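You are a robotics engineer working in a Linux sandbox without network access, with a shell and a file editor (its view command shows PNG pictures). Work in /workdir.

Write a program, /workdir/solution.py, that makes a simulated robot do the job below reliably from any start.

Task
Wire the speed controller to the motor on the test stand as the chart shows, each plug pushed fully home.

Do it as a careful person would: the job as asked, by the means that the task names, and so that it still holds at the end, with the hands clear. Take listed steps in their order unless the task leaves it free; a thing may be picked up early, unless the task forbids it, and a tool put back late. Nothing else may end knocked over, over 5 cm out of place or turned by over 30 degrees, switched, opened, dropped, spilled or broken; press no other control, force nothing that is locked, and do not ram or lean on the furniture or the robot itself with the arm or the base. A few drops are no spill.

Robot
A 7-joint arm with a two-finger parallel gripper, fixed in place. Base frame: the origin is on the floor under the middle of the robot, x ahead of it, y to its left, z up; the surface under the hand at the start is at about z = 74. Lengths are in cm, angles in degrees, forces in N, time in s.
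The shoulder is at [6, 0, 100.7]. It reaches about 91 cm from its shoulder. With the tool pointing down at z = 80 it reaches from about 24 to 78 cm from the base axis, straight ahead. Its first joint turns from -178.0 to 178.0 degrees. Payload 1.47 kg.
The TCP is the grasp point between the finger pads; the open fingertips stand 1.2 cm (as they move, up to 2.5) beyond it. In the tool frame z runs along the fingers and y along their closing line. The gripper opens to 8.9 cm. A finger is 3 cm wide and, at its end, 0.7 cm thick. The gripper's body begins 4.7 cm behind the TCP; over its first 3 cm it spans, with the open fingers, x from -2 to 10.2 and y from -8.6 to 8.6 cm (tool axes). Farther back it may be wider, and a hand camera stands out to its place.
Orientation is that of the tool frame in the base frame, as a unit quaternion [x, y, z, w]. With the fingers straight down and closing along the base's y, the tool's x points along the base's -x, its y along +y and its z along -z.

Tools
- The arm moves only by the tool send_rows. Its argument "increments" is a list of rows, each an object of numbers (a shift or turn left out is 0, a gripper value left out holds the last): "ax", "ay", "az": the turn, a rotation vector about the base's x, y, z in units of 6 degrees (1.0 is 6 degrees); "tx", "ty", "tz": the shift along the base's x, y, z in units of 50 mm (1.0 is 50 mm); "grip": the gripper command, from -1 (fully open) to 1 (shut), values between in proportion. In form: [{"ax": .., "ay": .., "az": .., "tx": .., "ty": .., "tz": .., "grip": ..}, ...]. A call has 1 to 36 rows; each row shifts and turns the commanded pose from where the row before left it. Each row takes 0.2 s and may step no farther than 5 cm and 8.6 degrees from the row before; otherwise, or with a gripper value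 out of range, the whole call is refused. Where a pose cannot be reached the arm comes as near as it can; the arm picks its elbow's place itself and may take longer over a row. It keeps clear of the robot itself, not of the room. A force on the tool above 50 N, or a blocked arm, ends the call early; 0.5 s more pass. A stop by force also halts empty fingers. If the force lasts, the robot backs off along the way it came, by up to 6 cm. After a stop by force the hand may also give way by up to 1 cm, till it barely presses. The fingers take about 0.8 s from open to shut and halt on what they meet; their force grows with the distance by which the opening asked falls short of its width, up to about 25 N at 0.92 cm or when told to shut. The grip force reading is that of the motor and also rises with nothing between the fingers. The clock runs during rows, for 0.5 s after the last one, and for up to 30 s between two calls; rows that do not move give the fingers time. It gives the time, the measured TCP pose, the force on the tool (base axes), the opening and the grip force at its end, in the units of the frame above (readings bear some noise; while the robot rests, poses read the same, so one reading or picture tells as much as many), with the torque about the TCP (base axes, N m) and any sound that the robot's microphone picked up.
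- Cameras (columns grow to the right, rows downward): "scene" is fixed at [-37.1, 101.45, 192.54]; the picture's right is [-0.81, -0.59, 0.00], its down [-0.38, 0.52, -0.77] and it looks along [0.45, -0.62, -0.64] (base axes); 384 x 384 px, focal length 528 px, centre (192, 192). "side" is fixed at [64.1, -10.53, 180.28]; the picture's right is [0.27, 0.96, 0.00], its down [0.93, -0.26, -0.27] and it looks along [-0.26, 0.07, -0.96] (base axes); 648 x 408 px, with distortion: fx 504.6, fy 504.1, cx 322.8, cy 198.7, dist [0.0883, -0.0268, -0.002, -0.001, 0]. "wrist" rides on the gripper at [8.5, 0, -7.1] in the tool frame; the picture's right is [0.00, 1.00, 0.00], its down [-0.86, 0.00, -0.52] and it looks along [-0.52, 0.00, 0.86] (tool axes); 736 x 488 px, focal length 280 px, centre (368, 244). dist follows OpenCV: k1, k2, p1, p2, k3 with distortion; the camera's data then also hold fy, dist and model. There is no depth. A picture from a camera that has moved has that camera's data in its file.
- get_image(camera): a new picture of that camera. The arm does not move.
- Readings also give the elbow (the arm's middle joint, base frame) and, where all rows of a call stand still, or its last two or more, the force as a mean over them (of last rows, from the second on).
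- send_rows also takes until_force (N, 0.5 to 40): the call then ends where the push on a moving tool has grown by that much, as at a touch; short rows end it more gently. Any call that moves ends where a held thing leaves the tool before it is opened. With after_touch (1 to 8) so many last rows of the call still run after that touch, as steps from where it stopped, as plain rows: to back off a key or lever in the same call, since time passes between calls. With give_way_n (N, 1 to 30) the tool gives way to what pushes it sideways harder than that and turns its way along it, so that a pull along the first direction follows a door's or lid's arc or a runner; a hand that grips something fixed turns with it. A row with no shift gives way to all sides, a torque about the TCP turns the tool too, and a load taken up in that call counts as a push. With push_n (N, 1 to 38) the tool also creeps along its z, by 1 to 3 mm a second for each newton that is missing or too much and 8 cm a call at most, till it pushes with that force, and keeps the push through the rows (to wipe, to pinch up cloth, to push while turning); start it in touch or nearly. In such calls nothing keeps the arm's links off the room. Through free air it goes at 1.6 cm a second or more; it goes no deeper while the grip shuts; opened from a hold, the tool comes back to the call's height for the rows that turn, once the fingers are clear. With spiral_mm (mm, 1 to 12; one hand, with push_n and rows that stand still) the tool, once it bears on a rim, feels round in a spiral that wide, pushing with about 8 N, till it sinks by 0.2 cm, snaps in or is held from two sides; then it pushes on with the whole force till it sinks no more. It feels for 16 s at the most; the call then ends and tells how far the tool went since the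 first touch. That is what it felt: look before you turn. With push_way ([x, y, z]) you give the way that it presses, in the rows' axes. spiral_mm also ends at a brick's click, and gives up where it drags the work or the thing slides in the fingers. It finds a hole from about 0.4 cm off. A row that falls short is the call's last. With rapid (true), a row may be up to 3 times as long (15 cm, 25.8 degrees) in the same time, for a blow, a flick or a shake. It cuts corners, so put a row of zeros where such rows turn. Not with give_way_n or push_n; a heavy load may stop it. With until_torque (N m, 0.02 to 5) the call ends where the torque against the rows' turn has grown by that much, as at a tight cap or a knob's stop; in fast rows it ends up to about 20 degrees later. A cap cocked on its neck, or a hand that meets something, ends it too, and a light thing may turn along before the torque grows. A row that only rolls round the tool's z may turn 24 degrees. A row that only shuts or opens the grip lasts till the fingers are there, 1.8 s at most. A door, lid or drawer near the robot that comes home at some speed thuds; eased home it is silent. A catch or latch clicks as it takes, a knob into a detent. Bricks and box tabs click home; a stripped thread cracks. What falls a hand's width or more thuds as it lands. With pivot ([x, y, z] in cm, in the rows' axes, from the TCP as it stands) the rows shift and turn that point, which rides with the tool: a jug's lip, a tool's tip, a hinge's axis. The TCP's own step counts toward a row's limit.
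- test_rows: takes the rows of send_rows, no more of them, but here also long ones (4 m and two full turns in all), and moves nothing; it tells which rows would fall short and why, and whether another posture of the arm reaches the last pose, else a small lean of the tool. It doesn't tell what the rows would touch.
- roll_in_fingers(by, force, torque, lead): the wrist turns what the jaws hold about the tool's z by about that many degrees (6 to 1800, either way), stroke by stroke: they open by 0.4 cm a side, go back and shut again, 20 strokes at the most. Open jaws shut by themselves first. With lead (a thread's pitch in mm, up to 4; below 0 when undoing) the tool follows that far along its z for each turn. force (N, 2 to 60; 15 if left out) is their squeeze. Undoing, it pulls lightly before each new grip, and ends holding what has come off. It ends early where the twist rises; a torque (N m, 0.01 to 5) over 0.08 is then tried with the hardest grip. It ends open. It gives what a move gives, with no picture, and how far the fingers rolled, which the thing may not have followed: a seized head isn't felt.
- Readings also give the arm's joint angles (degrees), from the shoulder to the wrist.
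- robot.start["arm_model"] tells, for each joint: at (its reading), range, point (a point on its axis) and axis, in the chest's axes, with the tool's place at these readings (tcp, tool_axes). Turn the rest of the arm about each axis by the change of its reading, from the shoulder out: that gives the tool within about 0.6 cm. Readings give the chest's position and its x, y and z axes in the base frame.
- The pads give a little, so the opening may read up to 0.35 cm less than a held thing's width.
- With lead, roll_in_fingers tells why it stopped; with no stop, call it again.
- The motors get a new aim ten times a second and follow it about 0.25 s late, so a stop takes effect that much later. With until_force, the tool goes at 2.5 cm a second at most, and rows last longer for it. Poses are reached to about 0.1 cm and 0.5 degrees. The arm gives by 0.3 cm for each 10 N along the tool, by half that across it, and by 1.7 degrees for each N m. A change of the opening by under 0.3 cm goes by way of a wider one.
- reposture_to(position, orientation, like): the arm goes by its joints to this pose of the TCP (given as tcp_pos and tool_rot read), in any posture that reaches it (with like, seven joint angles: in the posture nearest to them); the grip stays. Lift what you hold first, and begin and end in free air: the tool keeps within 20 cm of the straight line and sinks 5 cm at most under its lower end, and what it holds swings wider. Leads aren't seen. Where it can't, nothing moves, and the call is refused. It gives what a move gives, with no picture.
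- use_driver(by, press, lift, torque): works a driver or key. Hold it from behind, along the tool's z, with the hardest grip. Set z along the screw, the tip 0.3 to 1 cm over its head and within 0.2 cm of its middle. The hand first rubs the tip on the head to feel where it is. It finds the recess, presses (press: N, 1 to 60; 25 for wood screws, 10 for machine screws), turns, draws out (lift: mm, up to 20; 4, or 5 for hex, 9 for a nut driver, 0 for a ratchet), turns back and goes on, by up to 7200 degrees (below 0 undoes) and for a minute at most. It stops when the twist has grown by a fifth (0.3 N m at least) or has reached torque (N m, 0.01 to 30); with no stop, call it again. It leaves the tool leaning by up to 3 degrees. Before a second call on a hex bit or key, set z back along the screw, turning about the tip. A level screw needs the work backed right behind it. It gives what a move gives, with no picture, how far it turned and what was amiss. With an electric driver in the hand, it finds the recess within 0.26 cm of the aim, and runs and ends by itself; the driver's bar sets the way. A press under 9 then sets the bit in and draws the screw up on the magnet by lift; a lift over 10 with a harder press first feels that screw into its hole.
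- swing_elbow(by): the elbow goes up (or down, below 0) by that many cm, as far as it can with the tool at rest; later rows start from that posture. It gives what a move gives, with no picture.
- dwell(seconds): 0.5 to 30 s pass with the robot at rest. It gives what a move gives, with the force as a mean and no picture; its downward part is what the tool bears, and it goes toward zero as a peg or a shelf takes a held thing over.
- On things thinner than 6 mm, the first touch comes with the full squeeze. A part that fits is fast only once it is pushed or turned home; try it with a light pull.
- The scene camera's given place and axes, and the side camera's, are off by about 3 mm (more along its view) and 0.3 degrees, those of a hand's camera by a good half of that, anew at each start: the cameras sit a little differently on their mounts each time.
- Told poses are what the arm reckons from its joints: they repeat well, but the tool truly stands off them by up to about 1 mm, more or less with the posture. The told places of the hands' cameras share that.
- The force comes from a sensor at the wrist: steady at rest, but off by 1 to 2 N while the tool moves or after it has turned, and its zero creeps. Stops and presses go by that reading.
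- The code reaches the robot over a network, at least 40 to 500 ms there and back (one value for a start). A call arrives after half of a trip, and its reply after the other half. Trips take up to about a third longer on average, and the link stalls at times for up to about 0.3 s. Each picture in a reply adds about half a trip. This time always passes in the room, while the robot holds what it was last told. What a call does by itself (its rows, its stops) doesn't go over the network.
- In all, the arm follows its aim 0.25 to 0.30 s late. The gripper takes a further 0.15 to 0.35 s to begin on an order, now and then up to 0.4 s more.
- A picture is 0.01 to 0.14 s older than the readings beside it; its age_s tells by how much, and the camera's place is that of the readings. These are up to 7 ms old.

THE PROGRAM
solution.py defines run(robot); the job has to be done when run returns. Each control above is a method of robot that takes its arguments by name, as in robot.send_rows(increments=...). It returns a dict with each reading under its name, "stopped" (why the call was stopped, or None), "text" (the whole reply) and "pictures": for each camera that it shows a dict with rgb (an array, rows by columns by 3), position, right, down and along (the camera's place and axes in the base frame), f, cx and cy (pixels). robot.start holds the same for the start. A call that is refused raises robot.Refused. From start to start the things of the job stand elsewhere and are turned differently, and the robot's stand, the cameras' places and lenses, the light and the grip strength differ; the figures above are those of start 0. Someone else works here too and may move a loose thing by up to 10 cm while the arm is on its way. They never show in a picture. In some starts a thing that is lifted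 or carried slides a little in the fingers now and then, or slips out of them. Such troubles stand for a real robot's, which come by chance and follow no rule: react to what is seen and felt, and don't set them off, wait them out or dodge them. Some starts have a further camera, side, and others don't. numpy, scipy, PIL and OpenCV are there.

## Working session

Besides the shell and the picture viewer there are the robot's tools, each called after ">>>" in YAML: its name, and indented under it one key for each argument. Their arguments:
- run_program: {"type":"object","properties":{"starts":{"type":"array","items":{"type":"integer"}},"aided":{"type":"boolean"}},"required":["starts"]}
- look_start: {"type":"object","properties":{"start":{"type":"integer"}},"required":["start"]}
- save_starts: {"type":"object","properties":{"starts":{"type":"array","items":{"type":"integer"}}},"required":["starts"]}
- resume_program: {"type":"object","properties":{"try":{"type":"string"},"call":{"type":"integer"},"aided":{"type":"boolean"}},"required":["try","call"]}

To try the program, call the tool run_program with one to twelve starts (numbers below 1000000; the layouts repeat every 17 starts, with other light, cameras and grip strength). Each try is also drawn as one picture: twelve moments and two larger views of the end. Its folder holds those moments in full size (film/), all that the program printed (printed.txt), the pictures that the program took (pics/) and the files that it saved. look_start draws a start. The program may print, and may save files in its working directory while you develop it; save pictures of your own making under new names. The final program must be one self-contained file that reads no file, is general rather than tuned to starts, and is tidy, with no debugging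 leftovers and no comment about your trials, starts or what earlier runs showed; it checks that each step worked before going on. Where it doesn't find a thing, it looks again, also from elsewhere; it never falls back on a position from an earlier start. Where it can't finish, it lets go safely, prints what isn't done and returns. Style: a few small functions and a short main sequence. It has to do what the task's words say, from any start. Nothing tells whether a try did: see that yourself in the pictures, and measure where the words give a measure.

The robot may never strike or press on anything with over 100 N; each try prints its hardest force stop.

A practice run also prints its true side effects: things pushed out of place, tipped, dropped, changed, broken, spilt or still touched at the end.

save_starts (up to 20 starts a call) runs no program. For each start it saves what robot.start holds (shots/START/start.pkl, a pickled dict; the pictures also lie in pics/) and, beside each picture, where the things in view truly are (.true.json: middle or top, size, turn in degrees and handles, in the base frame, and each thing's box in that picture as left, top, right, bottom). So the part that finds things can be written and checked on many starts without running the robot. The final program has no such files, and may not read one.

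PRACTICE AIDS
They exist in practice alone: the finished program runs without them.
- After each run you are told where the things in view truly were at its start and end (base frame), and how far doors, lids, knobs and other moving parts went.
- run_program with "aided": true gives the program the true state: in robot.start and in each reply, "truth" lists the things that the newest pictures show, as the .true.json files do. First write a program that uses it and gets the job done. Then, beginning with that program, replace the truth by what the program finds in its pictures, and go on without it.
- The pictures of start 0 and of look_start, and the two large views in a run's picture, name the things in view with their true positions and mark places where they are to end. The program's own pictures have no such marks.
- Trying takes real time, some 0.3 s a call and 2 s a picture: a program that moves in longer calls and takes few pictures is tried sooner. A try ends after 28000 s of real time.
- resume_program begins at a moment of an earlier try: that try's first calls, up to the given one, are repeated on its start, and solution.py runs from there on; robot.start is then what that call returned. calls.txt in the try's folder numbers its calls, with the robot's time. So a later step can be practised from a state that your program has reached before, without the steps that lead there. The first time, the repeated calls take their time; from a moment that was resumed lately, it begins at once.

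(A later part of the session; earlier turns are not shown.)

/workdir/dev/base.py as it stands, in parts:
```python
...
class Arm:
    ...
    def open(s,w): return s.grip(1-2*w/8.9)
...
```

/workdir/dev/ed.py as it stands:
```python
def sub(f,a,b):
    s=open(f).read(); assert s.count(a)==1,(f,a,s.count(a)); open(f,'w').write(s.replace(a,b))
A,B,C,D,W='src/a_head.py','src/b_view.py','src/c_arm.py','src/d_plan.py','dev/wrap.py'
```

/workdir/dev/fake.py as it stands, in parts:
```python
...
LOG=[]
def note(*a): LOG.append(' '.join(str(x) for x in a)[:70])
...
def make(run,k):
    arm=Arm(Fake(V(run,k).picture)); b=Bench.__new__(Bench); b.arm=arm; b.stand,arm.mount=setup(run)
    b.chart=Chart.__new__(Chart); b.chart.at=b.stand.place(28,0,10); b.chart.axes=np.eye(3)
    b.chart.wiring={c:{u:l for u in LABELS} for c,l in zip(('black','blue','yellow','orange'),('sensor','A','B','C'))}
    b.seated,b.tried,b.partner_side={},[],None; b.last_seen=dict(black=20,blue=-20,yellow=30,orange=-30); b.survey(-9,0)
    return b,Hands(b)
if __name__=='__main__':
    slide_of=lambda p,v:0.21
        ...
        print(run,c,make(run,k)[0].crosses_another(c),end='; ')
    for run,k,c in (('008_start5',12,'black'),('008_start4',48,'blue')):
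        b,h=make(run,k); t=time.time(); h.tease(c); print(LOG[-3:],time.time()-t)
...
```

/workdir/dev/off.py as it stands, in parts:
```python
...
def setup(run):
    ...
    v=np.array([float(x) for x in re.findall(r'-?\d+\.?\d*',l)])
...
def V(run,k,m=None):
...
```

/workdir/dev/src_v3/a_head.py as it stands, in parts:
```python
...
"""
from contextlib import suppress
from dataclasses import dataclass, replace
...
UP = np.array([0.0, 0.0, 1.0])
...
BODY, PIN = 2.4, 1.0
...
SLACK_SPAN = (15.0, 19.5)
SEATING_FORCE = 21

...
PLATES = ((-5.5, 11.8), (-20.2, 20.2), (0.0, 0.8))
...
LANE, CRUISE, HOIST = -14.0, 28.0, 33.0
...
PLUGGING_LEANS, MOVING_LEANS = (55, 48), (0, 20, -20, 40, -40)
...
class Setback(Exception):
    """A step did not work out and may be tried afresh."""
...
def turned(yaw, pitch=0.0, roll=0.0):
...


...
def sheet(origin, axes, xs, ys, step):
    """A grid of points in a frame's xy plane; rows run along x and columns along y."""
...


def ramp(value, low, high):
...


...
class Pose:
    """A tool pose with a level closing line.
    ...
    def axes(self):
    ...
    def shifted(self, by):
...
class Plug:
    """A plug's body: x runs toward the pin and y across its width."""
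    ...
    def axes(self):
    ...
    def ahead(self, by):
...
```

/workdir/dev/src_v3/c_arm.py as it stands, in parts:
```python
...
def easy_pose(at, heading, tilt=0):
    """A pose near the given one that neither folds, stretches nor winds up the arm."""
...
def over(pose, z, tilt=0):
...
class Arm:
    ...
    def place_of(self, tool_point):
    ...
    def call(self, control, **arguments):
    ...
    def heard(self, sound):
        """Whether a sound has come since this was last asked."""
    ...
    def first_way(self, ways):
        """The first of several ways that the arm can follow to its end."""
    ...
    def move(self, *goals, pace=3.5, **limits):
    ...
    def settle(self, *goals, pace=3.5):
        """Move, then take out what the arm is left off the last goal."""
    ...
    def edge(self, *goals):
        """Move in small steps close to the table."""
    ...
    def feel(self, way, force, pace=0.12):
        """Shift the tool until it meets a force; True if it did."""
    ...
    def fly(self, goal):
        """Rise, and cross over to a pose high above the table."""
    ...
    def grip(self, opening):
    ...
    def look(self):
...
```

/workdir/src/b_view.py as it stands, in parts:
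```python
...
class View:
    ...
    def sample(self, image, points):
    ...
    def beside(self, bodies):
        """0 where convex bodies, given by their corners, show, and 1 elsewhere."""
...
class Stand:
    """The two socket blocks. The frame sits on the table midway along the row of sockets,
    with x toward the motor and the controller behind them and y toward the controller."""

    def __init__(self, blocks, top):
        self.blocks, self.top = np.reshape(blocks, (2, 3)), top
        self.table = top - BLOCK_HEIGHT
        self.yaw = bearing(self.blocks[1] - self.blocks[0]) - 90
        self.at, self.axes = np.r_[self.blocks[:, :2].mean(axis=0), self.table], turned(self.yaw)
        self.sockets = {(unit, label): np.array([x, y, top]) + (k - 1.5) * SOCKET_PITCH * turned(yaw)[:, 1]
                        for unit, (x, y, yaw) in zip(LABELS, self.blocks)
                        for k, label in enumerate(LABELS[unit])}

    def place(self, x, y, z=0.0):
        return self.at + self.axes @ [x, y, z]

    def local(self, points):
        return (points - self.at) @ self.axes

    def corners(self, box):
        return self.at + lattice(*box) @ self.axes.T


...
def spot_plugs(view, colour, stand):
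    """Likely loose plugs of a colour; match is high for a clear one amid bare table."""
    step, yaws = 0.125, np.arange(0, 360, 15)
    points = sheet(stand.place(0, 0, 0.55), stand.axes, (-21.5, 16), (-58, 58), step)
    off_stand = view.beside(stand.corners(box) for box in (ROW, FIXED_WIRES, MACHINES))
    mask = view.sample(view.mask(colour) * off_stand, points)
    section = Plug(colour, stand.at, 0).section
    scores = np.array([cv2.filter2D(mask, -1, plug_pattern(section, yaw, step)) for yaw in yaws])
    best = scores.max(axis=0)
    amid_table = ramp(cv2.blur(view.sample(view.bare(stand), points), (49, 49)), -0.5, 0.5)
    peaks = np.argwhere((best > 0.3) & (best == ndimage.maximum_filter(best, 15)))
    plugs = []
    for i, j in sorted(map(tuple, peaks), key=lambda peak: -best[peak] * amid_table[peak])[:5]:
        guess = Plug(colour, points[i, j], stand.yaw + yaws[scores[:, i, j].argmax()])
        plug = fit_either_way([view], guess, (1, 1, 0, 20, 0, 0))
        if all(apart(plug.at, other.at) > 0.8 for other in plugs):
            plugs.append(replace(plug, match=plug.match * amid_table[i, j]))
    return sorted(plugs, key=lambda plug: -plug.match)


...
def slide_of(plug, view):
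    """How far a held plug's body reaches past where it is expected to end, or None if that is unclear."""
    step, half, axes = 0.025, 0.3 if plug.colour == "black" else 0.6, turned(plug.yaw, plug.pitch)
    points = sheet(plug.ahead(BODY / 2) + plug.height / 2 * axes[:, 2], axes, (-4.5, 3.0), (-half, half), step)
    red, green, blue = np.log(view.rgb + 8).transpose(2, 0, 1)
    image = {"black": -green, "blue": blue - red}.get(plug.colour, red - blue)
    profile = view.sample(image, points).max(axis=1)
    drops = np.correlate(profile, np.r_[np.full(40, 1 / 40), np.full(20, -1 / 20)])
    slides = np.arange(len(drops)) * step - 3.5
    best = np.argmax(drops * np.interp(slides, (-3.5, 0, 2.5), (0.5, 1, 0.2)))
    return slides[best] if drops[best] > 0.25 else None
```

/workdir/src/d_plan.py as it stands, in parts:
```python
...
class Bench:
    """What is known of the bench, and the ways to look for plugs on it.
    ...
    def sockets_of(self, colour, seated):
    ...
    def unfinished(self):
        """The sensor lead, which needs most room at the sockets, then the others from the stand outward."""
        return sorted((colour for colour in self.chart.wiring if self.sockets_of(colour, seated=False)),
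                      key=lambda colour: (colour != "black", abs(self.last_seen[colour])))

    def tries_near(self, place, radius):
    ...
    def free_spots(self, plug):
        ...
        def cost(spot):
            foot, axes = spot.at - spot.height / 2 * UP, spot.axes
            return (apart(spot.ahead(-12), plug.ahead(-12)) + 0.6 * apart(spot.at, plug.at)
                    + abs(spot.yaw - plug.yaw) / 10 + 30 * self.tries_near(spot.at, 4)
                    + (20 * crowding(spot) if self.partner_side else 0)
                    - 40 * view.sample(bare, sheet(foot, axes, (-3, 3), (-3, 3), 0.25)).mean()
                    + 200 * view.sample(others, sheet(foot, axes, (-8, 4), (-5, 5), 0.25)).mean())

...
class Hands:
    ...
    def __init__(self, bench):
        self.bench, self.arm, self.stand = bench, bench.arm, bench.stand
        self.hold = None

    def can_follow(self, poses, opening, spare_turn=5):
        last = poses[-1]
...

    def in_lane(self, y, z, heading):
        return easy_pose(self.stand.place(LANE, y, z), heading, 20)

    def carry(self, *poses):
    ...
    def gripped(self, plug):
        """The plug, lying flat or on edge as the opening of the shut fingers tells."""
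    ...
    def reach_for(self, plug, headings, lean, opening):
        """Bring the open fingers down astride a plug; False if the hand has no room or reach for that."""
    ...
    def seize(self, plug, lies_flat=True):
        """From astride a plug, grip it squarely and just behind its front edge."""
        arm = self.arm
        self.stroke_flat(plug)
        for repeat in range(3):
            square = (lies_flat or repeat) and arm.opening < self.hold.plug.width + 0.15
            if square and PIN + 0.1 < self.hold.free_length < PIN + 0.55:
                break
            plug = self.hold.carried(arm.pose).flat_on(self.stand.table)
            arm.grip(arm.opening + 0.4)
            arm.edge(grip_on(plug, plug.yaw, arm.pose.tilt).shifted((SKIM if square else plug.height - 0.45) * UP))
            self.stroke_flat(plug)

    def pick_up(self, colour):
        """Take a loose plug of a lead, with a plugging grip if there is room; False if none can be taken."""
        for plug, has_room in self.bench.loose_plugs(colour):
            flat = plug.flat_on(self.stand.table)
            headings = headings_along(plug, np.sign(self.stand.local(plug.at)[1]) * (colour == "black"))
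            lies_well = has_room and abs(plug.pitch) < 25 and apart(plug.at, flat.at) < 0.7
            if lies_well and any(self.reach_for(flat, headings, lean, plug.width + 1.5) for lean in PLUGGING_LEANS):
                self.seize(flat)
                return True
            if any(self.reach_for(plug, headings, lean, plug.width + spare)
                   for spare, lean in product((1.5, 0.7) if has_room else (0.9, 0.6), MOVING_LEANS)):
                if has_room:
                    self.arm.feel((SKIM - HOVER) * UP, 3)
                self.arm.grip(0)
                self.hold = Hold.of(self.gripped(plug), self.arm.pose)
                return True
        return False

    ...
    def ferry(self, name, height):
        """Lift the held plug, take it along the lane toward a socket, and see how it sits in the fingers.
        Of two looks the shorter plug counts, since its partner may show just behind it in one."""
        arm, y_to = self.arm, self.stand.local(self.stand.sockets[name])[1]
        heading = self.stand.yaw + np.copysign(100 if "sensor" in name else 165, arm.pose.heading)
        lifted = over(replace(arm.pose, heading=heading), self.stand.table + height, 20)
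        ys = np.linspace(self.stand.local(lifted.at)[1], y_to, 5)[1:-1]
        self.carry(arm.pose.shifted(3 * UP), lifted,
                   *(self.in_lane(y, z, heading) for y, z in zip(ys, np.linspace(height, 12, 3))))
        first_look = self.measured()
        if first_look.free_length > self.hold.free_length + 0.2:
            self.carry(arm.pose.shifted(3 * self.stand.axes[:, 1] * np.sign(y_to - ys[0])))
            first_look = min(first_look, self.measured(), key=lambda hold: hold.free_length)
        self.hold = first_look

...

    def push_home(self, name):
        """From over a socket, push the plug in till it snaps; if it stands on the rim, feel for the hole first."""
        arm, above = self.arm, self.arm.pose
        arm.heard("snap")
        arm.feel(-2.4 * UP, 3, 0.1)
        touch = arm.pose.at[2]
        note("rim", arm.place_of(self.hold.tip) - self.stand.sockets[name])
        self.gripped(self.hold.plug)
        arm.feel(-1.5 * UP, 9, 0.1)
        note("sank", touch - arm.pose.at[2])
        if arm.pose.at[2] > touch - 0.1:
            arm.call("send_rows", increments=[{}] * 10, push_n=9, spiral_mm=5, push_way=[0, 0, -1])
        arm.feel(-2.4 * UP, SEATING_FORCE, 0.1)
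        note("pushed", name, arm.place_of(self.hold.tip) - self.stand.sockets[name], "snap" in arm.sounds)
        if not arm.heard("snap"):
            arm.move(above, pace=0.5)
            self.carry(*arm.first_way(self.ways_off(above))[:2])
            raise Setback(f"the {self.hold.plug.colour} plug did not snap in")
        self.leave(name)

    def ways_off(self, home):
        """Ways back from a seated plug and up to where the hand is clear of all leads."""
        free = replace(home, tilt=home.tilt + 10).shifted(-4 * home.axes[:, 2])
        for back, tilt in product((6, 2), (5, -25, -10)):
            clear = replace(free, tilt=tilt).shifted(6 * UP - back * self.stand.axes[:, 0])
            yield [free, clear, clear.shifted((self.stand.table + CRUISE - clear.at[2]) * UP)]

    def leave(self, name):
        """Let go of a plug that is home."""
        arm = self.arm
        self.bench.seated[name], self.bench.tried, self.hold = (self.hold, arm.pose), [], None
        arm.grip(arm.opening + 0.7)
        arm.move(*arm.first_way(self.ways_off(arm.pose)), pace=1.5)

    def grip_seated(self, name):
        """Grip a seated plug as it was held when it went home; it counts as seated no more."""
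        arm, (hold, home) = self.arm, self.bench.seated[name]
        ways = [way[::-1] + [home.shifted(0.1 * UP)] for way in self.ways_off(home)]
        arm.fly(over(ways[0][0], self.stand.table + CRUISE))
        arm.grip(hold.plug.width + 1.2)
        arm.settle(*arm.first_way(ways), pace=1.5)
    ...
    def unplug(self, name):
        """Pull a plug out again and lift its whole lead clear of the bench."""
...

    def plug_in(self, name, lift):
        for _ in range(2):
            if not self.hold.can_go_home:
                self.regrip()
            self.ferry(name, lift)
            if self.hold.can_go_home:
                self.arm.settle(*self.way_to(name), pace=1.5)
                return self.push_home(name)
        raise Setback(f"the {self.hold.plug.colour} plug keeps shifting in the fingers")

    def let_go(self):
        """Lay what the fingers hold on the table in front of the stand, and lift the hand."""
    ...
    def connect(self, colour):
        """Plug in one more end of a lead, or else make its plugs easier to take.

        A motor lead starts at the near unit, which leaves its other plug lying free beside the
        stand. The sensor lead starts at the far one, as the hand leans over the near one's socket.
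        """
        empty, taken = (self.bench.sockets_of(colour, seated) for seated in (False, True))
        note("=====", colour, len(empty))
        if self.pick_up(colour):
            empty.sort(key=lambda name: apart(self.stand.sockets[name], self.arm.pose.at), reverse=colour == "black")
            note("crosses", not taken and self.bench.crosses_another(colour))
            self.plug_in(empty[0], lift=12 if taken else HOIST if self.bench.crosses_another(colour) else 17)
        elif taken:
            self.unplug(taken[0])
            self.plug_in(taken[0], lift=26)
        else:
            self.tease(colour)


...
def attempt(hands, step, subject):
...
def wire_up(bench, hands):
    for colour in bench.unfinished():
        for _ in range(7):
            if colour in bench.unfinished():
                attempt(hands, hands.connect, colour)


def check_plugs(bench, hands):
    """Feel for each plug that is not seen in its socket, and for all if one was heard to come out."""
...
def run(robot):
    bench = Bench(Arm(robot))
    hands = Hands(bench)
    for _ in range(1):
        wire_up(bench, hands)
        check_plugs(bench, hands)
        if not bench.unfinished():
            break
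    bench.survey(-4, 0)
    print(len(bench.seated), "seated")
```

```bash
cd /workdir && grep "^c105" runs/013_start25/moves.txt | cut -c150-420; cat > /tmp/e.py <<'E'
exec(open('dev/ed.py').read())
sub(A,"from contextlib import","from collections import Counter\nfrom contextlib import")
sub(B,'''    step, half, axes = 0.025, 0.3 if plug.colour == "black" else 0.6, turned(plug.yaw, plug.pitch)
    points = sheet(plug.ahead(BODY / 2) + plug.height / 2 * axes[:, 2], axes, (-4.5, 3.0), (-half, half), step)
    red, green, blue = np.log(view.rgb + 8).transpose(2, 0, 1)
    image = {"black": -green, "blue": blue - red}.get(plug.colour, red - blue)
    profile = view.sample(image, points).max(axis=1)
''','''    step, half, axes = 0.025, plug.width * (0.35 if plug.colour == "black" else 0.55), turned(plug.yaw, plug.pitch)
    points = sheet(plug.ahead(BODY / 2) + plug.height / 2 * axes[:, 2], axes, (-4.5, 3.0), (-half, half), step)
    red, green, blue = view.sample(view.rgb, points).transpose(2, 0, 1)
    if plug.colour == "black":
        profile = -np.log(green.mean(axis=1) + 30)
    else:
        profile = (np.log((red + 8) / (blue + 8)) * (-1 if plug.colour == "blue" else 1)).max(axis=1)
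''')
sub(B,"drops[best] > 0.25","drops[best] > 0.2")
sub(B,'''    peaks = np.argwhere(''','''    amid_table *= ramp(cv2.blur(view.sample(view.beside([stand.corners(PLATES)]), points), (17, 17)), -1.1, 0.4)
    peaks = np.argwhere(''')
sub(D,'''then the others from the stand outward."""
        return sorted((colour for colour in self.chart.wiring if self.sockets_of(colour, seated=False)),
                      key=lambda colour: (colour != "black", abs(self.last_seen[colour])))''','''then each side's leads from the stand outward."""
        return sorted((colour for colour in self.chart.wiring if self.sockets_of(colour, seated=False)),
                      key=lambda colour: (colour != "black", self.last_seen[colour] > 0, abs(self.last_seen[colour])))''')
sub(D,"+ abs(spot.yaw - plug.yaw) / 10 + 30 * self.tries_near(spot.at, 4)","+ np.interp(abs(spot.yaw - plug.yaw), (0, 100, 360), (0, 10, 110)) + 20 * self.tries_near(spot.at, 4)")
sub(D,'''        self.hold = None

    def can_follow''','''        self.hold, self.pulled_out = None, Counter()

    def can_follow''')
sub(D,'''    def in_lane(self, y, z, heading):
        return easy_pose(self.stand.place(LANE, y, z), heading, 20)
''','''    def in_lane(self, y, z, heading, x=LANE):
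        """An easy carrying pose that keeps a trailing lead away from the table's edge."""
        pose = easy_pose(self.stand.place(x, y, z), heading, 20)
        return pose.shifted(max(LANE - self.stand.local(pose.at)[0], 0) * self.stand.axes[:, 0])
''')
sub(D,"PIN + 0.1 < self.hold.free_length < PIN + 0.55","PIN + 0.22 < self.hold.free_length < PIN + 0.58")
sub(D,'''            if any(self.reach_for(plug, headings, lean, plug.width + spare)
                   for spare, lean in product((1.5, 0.7) if has_room else (0.9, 0.6), MOVING_LEANS)):''','''            grips = product((0, 1.2, -1.2, 1.9, -1.9), (1.5, 0.7) if has_room else (0.9, 0.6), MOVING_LEANS)
            if any(self.reach_for(replace(plug, at=plug.ahead(by)), headings, lean, plug.width + spare)
                   for by, spare, lean in grips):''')
sub(D,'''        lifted = over(replace(arm.pose, heading=heading), self.stand.table + height, 20)
''','''        x, y, _ = self.stand.local(arm.pose.at)
        lifted = self.in_lane(y, height, heading, x)
''')
s=open(D).read()
a=s.index('    def push_home'); b=s.index('    def plug_in')
s=s[:a]+'''    def push_home(self, name):
        """From over a socket, push the plug in till it snaps; if it stands on the rim, feel for the hole first."""
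        arm = self.arm
        arm.heard("snap")
        arm.feel(-2.4 * UP, 3, 0.1)
        touch = arm.pose.at[2]
        note("rim", arm.place_of(self.hold.tip) - self.stand.sockets[name])
        self.gripped(self.hold.plug)
        arm.feel(-1.5 * UP, 9, 0.1)
        note("sank", touch - arm.pose.at[2])
        if arm.pose.at[2] > touch - 0.1:
            arm.call("send_rows", increments=[{}] * 10, push_n=9, spiral_mm=5, push_way=[0, 0, -1])
            arm.feel(0.15 * UP, 10)
        arm.feel(-2.4 * UP, SEATING_FORCE, 0.1)
        note("pushed", name, arm.place_of(self.hold.tip) - self.stand.sockets[name], "snap" in arm.sounds)
        if not arm.heard("snap"):
            self.pull_out(name)
            raise Setback(f"the {self.hold.plug.colour} plug did not snap in")
        self.see_home(name)

    def gap_under(self, name):
        """How far the plug between the fingers is seen to stand off its block."""
        flush = replace(self.hold.plug, at=self.stand.sockets[name] + BODY / 2 * UP, yaw=self.arm.pose.heading, pitch=90)
        gap = -(slide_of(flush, self.arm.look()) or 0)
        note("gap", name, gap)
        return gap

    def see_home(self, name):
        """Leave a plug once it sits flush, if need be after a push with a higher grip; else pull it out."""
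        arm, gap = self.arm, self.gap_under(name)
        if gap > FLUSH:
            arm.grip(arm.opening + 0.35)
            arm.feel(0.3 * UP, 10)
            arm.grip(0)
            arm.feel(-2 * UP, SEATING_FORCE, 0.1)
            gap = self.gap_under(name)
        if gap > 2 * FLUSH and self.pulled_out[name] < 2:
            self.pull_out(name)
            raise Setback(f"something keeps the {self.hold.plug.colour} plug from going home")
        self.leave(name)

    def ways_off(self, home):
        """Ways up from a seated plug that draw the fingers out lengthwise from among the leads."""
        drawn, raised = replace(home, tilt=home.tilt + 10).shifted(-4 * home.axes[:, 2]), home.shifted(4 * UP)
        for free, (back, tilt) in product((drawn, raised), ((2, -10), (3, -22), (0, 0), (0, -35))):
            clear = replace(free, tilt=tilt).shifted(8 * UP + back * turned(home.heading)[:, 0])
            yield [free, clear, clear.shifted((self.stand.table + CRUISE - clear.at[2]) * UP)]

    def leave(self, name):
        """Let go of a plug that is home."""
        arm = self.arm
        self.bench.seated[name], self.bench.tried, self.hold = (self.hold, arm.pose), [], None
        arm.grip(arm.opening + 0.7)
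        arm.feel(0.6 * UP, 10)
        free, *rest = arm.first_way(self.ways_off(arm.pose))
        arm.move(free, pace=0.5)
        arm.move(*rest, pace=1.5)

    def pull_out(self, name):
        """Draw the held plug out of a socket and back over the lane."""
        arm = self.arm
        self.pulled_out[name] += 1
        arm.move(arm.pose.shifted(2.3 * UP), pace=0.2)
        arm.heard("pop")
        self.carry(*arm.first_way(self.ways_off(arm.pose))[:2])

    def grip_seated(self, name):
        """Grip a seated plug as it was held when it went home; it counts as seated no more."""
        arm, (hold, home) = self.arm, self.bench.seated[name]
        ways = [way[::-1] + [home.shifted(0.1 * UP)] for way in self.ways_off(home)]
        arm.fly(over(ways[0][0], self.stand.table + CRUISE))
        arm.grip(hold.plug.width + 1.2)
        arm.settle(*arm.first_way(ways), pace=1)
        arm.grip(0)
        del self.bench.seated[name]
        self.hold = replace(hold, plug=self.gripped(hold.plug))

    def press_again(self, name):
        """Make sure by touch that a plug is still there, and push it home once more."""
        self.grip_seated(name)
        self.arm.feel(-2 * UP, SEATING_FORCE, 0.1)
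        self.see_home(name)

    def replug(self, name):
        """Pull out a lead's only seated plug, let the whole lead hang free, trail it
        back from beside the stand so that its other plug comes to lie anew, and plug it in again."""
        arm, side = self.arm, np.copysign(1, self.bench.last_seen[self.bench.seated[name][0].plug.colour])
        side *= -1 if self.pulled_out[name] % 3 == 2 else 1
        self.grip_seated(name)
        self.pull_out(name)
        top = Pose(self.stand.sockets[name] + (HOIST + 6) * UP, arm.pose.heading, 0)
        aside = self.in_lane(side * (22 + 4 * self.pulled_out[name]), HOIST, top.heading, -8)
        self.carry(*arm.first_way([replace(top, tilt=tilt).shifted(-less * UP), aside]
                                  for less, tilt in product((0, 4, 8, 12), (0, -25))))
        self.plug_in(name, lift=17)

'''+s[b:]
open(D,'w').write(s)
sub(D,'''            self.unplug(taken[0])
            self.plug_in(taken[0], lift=26)
''','''            self.replug(taken[0])
''')
sub(A,"SEATING_FORCE = 21","SEATING_FORCE, FLUSH = 21, 0.13")
sub(D,"for _ in range(7):","for _ in range(8):")
sub(D,"for _ in range(1):","for _ in range(2):")
E
python3 /tmp/e.py; cat > dev/smoke.py <<'E'
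exec(open('dev/fake.py').read().split("if __name__")[0])
for run,k,n,c,h in (('020_start32',0,('motor','C'),'orange',-180),('021_start32',1,('controller','C'),'orange',-180),('014_start25',2,('motor','B'),'yellow',165)):
    st,m=setup('013'+run[3:]); print(slide_of(Plug(c,st.sockets[n]+1.2*UP,h,90),V(run,k,m)))
slide_of=lambda p,v:-0.11
Bench.examine=lambda s,g:(replace(g,match=.9),[s.overview])
for c in ('blue','black'):
    b,h=make('008_start4',7 if c=='blue' else 8); LOG.clear()
    for _ in range(2): attempt(h,h.connect,c)
    FLUSH=.1
    check_plugs(b,h); attempt(h,h.replug,list(b.seated)[0]); h.let_go(); print(b.seated.keys(),[l[:50] for l in LOG if 'SETB' in l])
E
python3 dev/smoke.py
```

```text
 17, -27] ['heard: snap'] stopped in row 10: the force on the tool passed its limit at 50 N (the readings are from after the stop); the commanded pose is now the measured one
-0.44999999999999973
-0.125
-0.09999999999999964
dict_keys([('controller', 'A'), ('motor', 'A')]) []
dict_keys([('controller', 'sensor'), ('motor', 'sensor')]) []
```

```bash
cd /workdir && ls && ls dev src && wc -l src/* && cat dev/build.sh && dev/build.sh && wc -l solution.py
```

```text
dev
pics
runs
shots
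solution.py
src
start0
v
dev:
base.py
blk.py
blk2.py
build.sh
drift.py
e1.py
e2.py
e3.py
ed.py
fake.py
geo.py
hq.py
inhand.py
kin.py
land.py
lg.sh
mont.py
mv.sh
off.py
pitch.py
pk.py
push.py
pv.sh
rg.py
sb.sh
smoke.py
src_v1
src_v2
src_v3
wrap.py
x.sh
xpush.txt
zs.py

src:
a_head.py
b_view.py
c_arm.py
d_plan.py
  169 src/a_head.py
  352 src/b_view.py
  155 src/c_arm.py
  641 src/d_plan.py
 1317 total
#!/bin/bash
cd /workdir; cat src/*.py > solution.py; [ "$1" = final ] || cat dev/wrap.py >> solution.py; python3 -c "import solution" && wc -l solution.py
1366 solution.py
1366 solution.py
```

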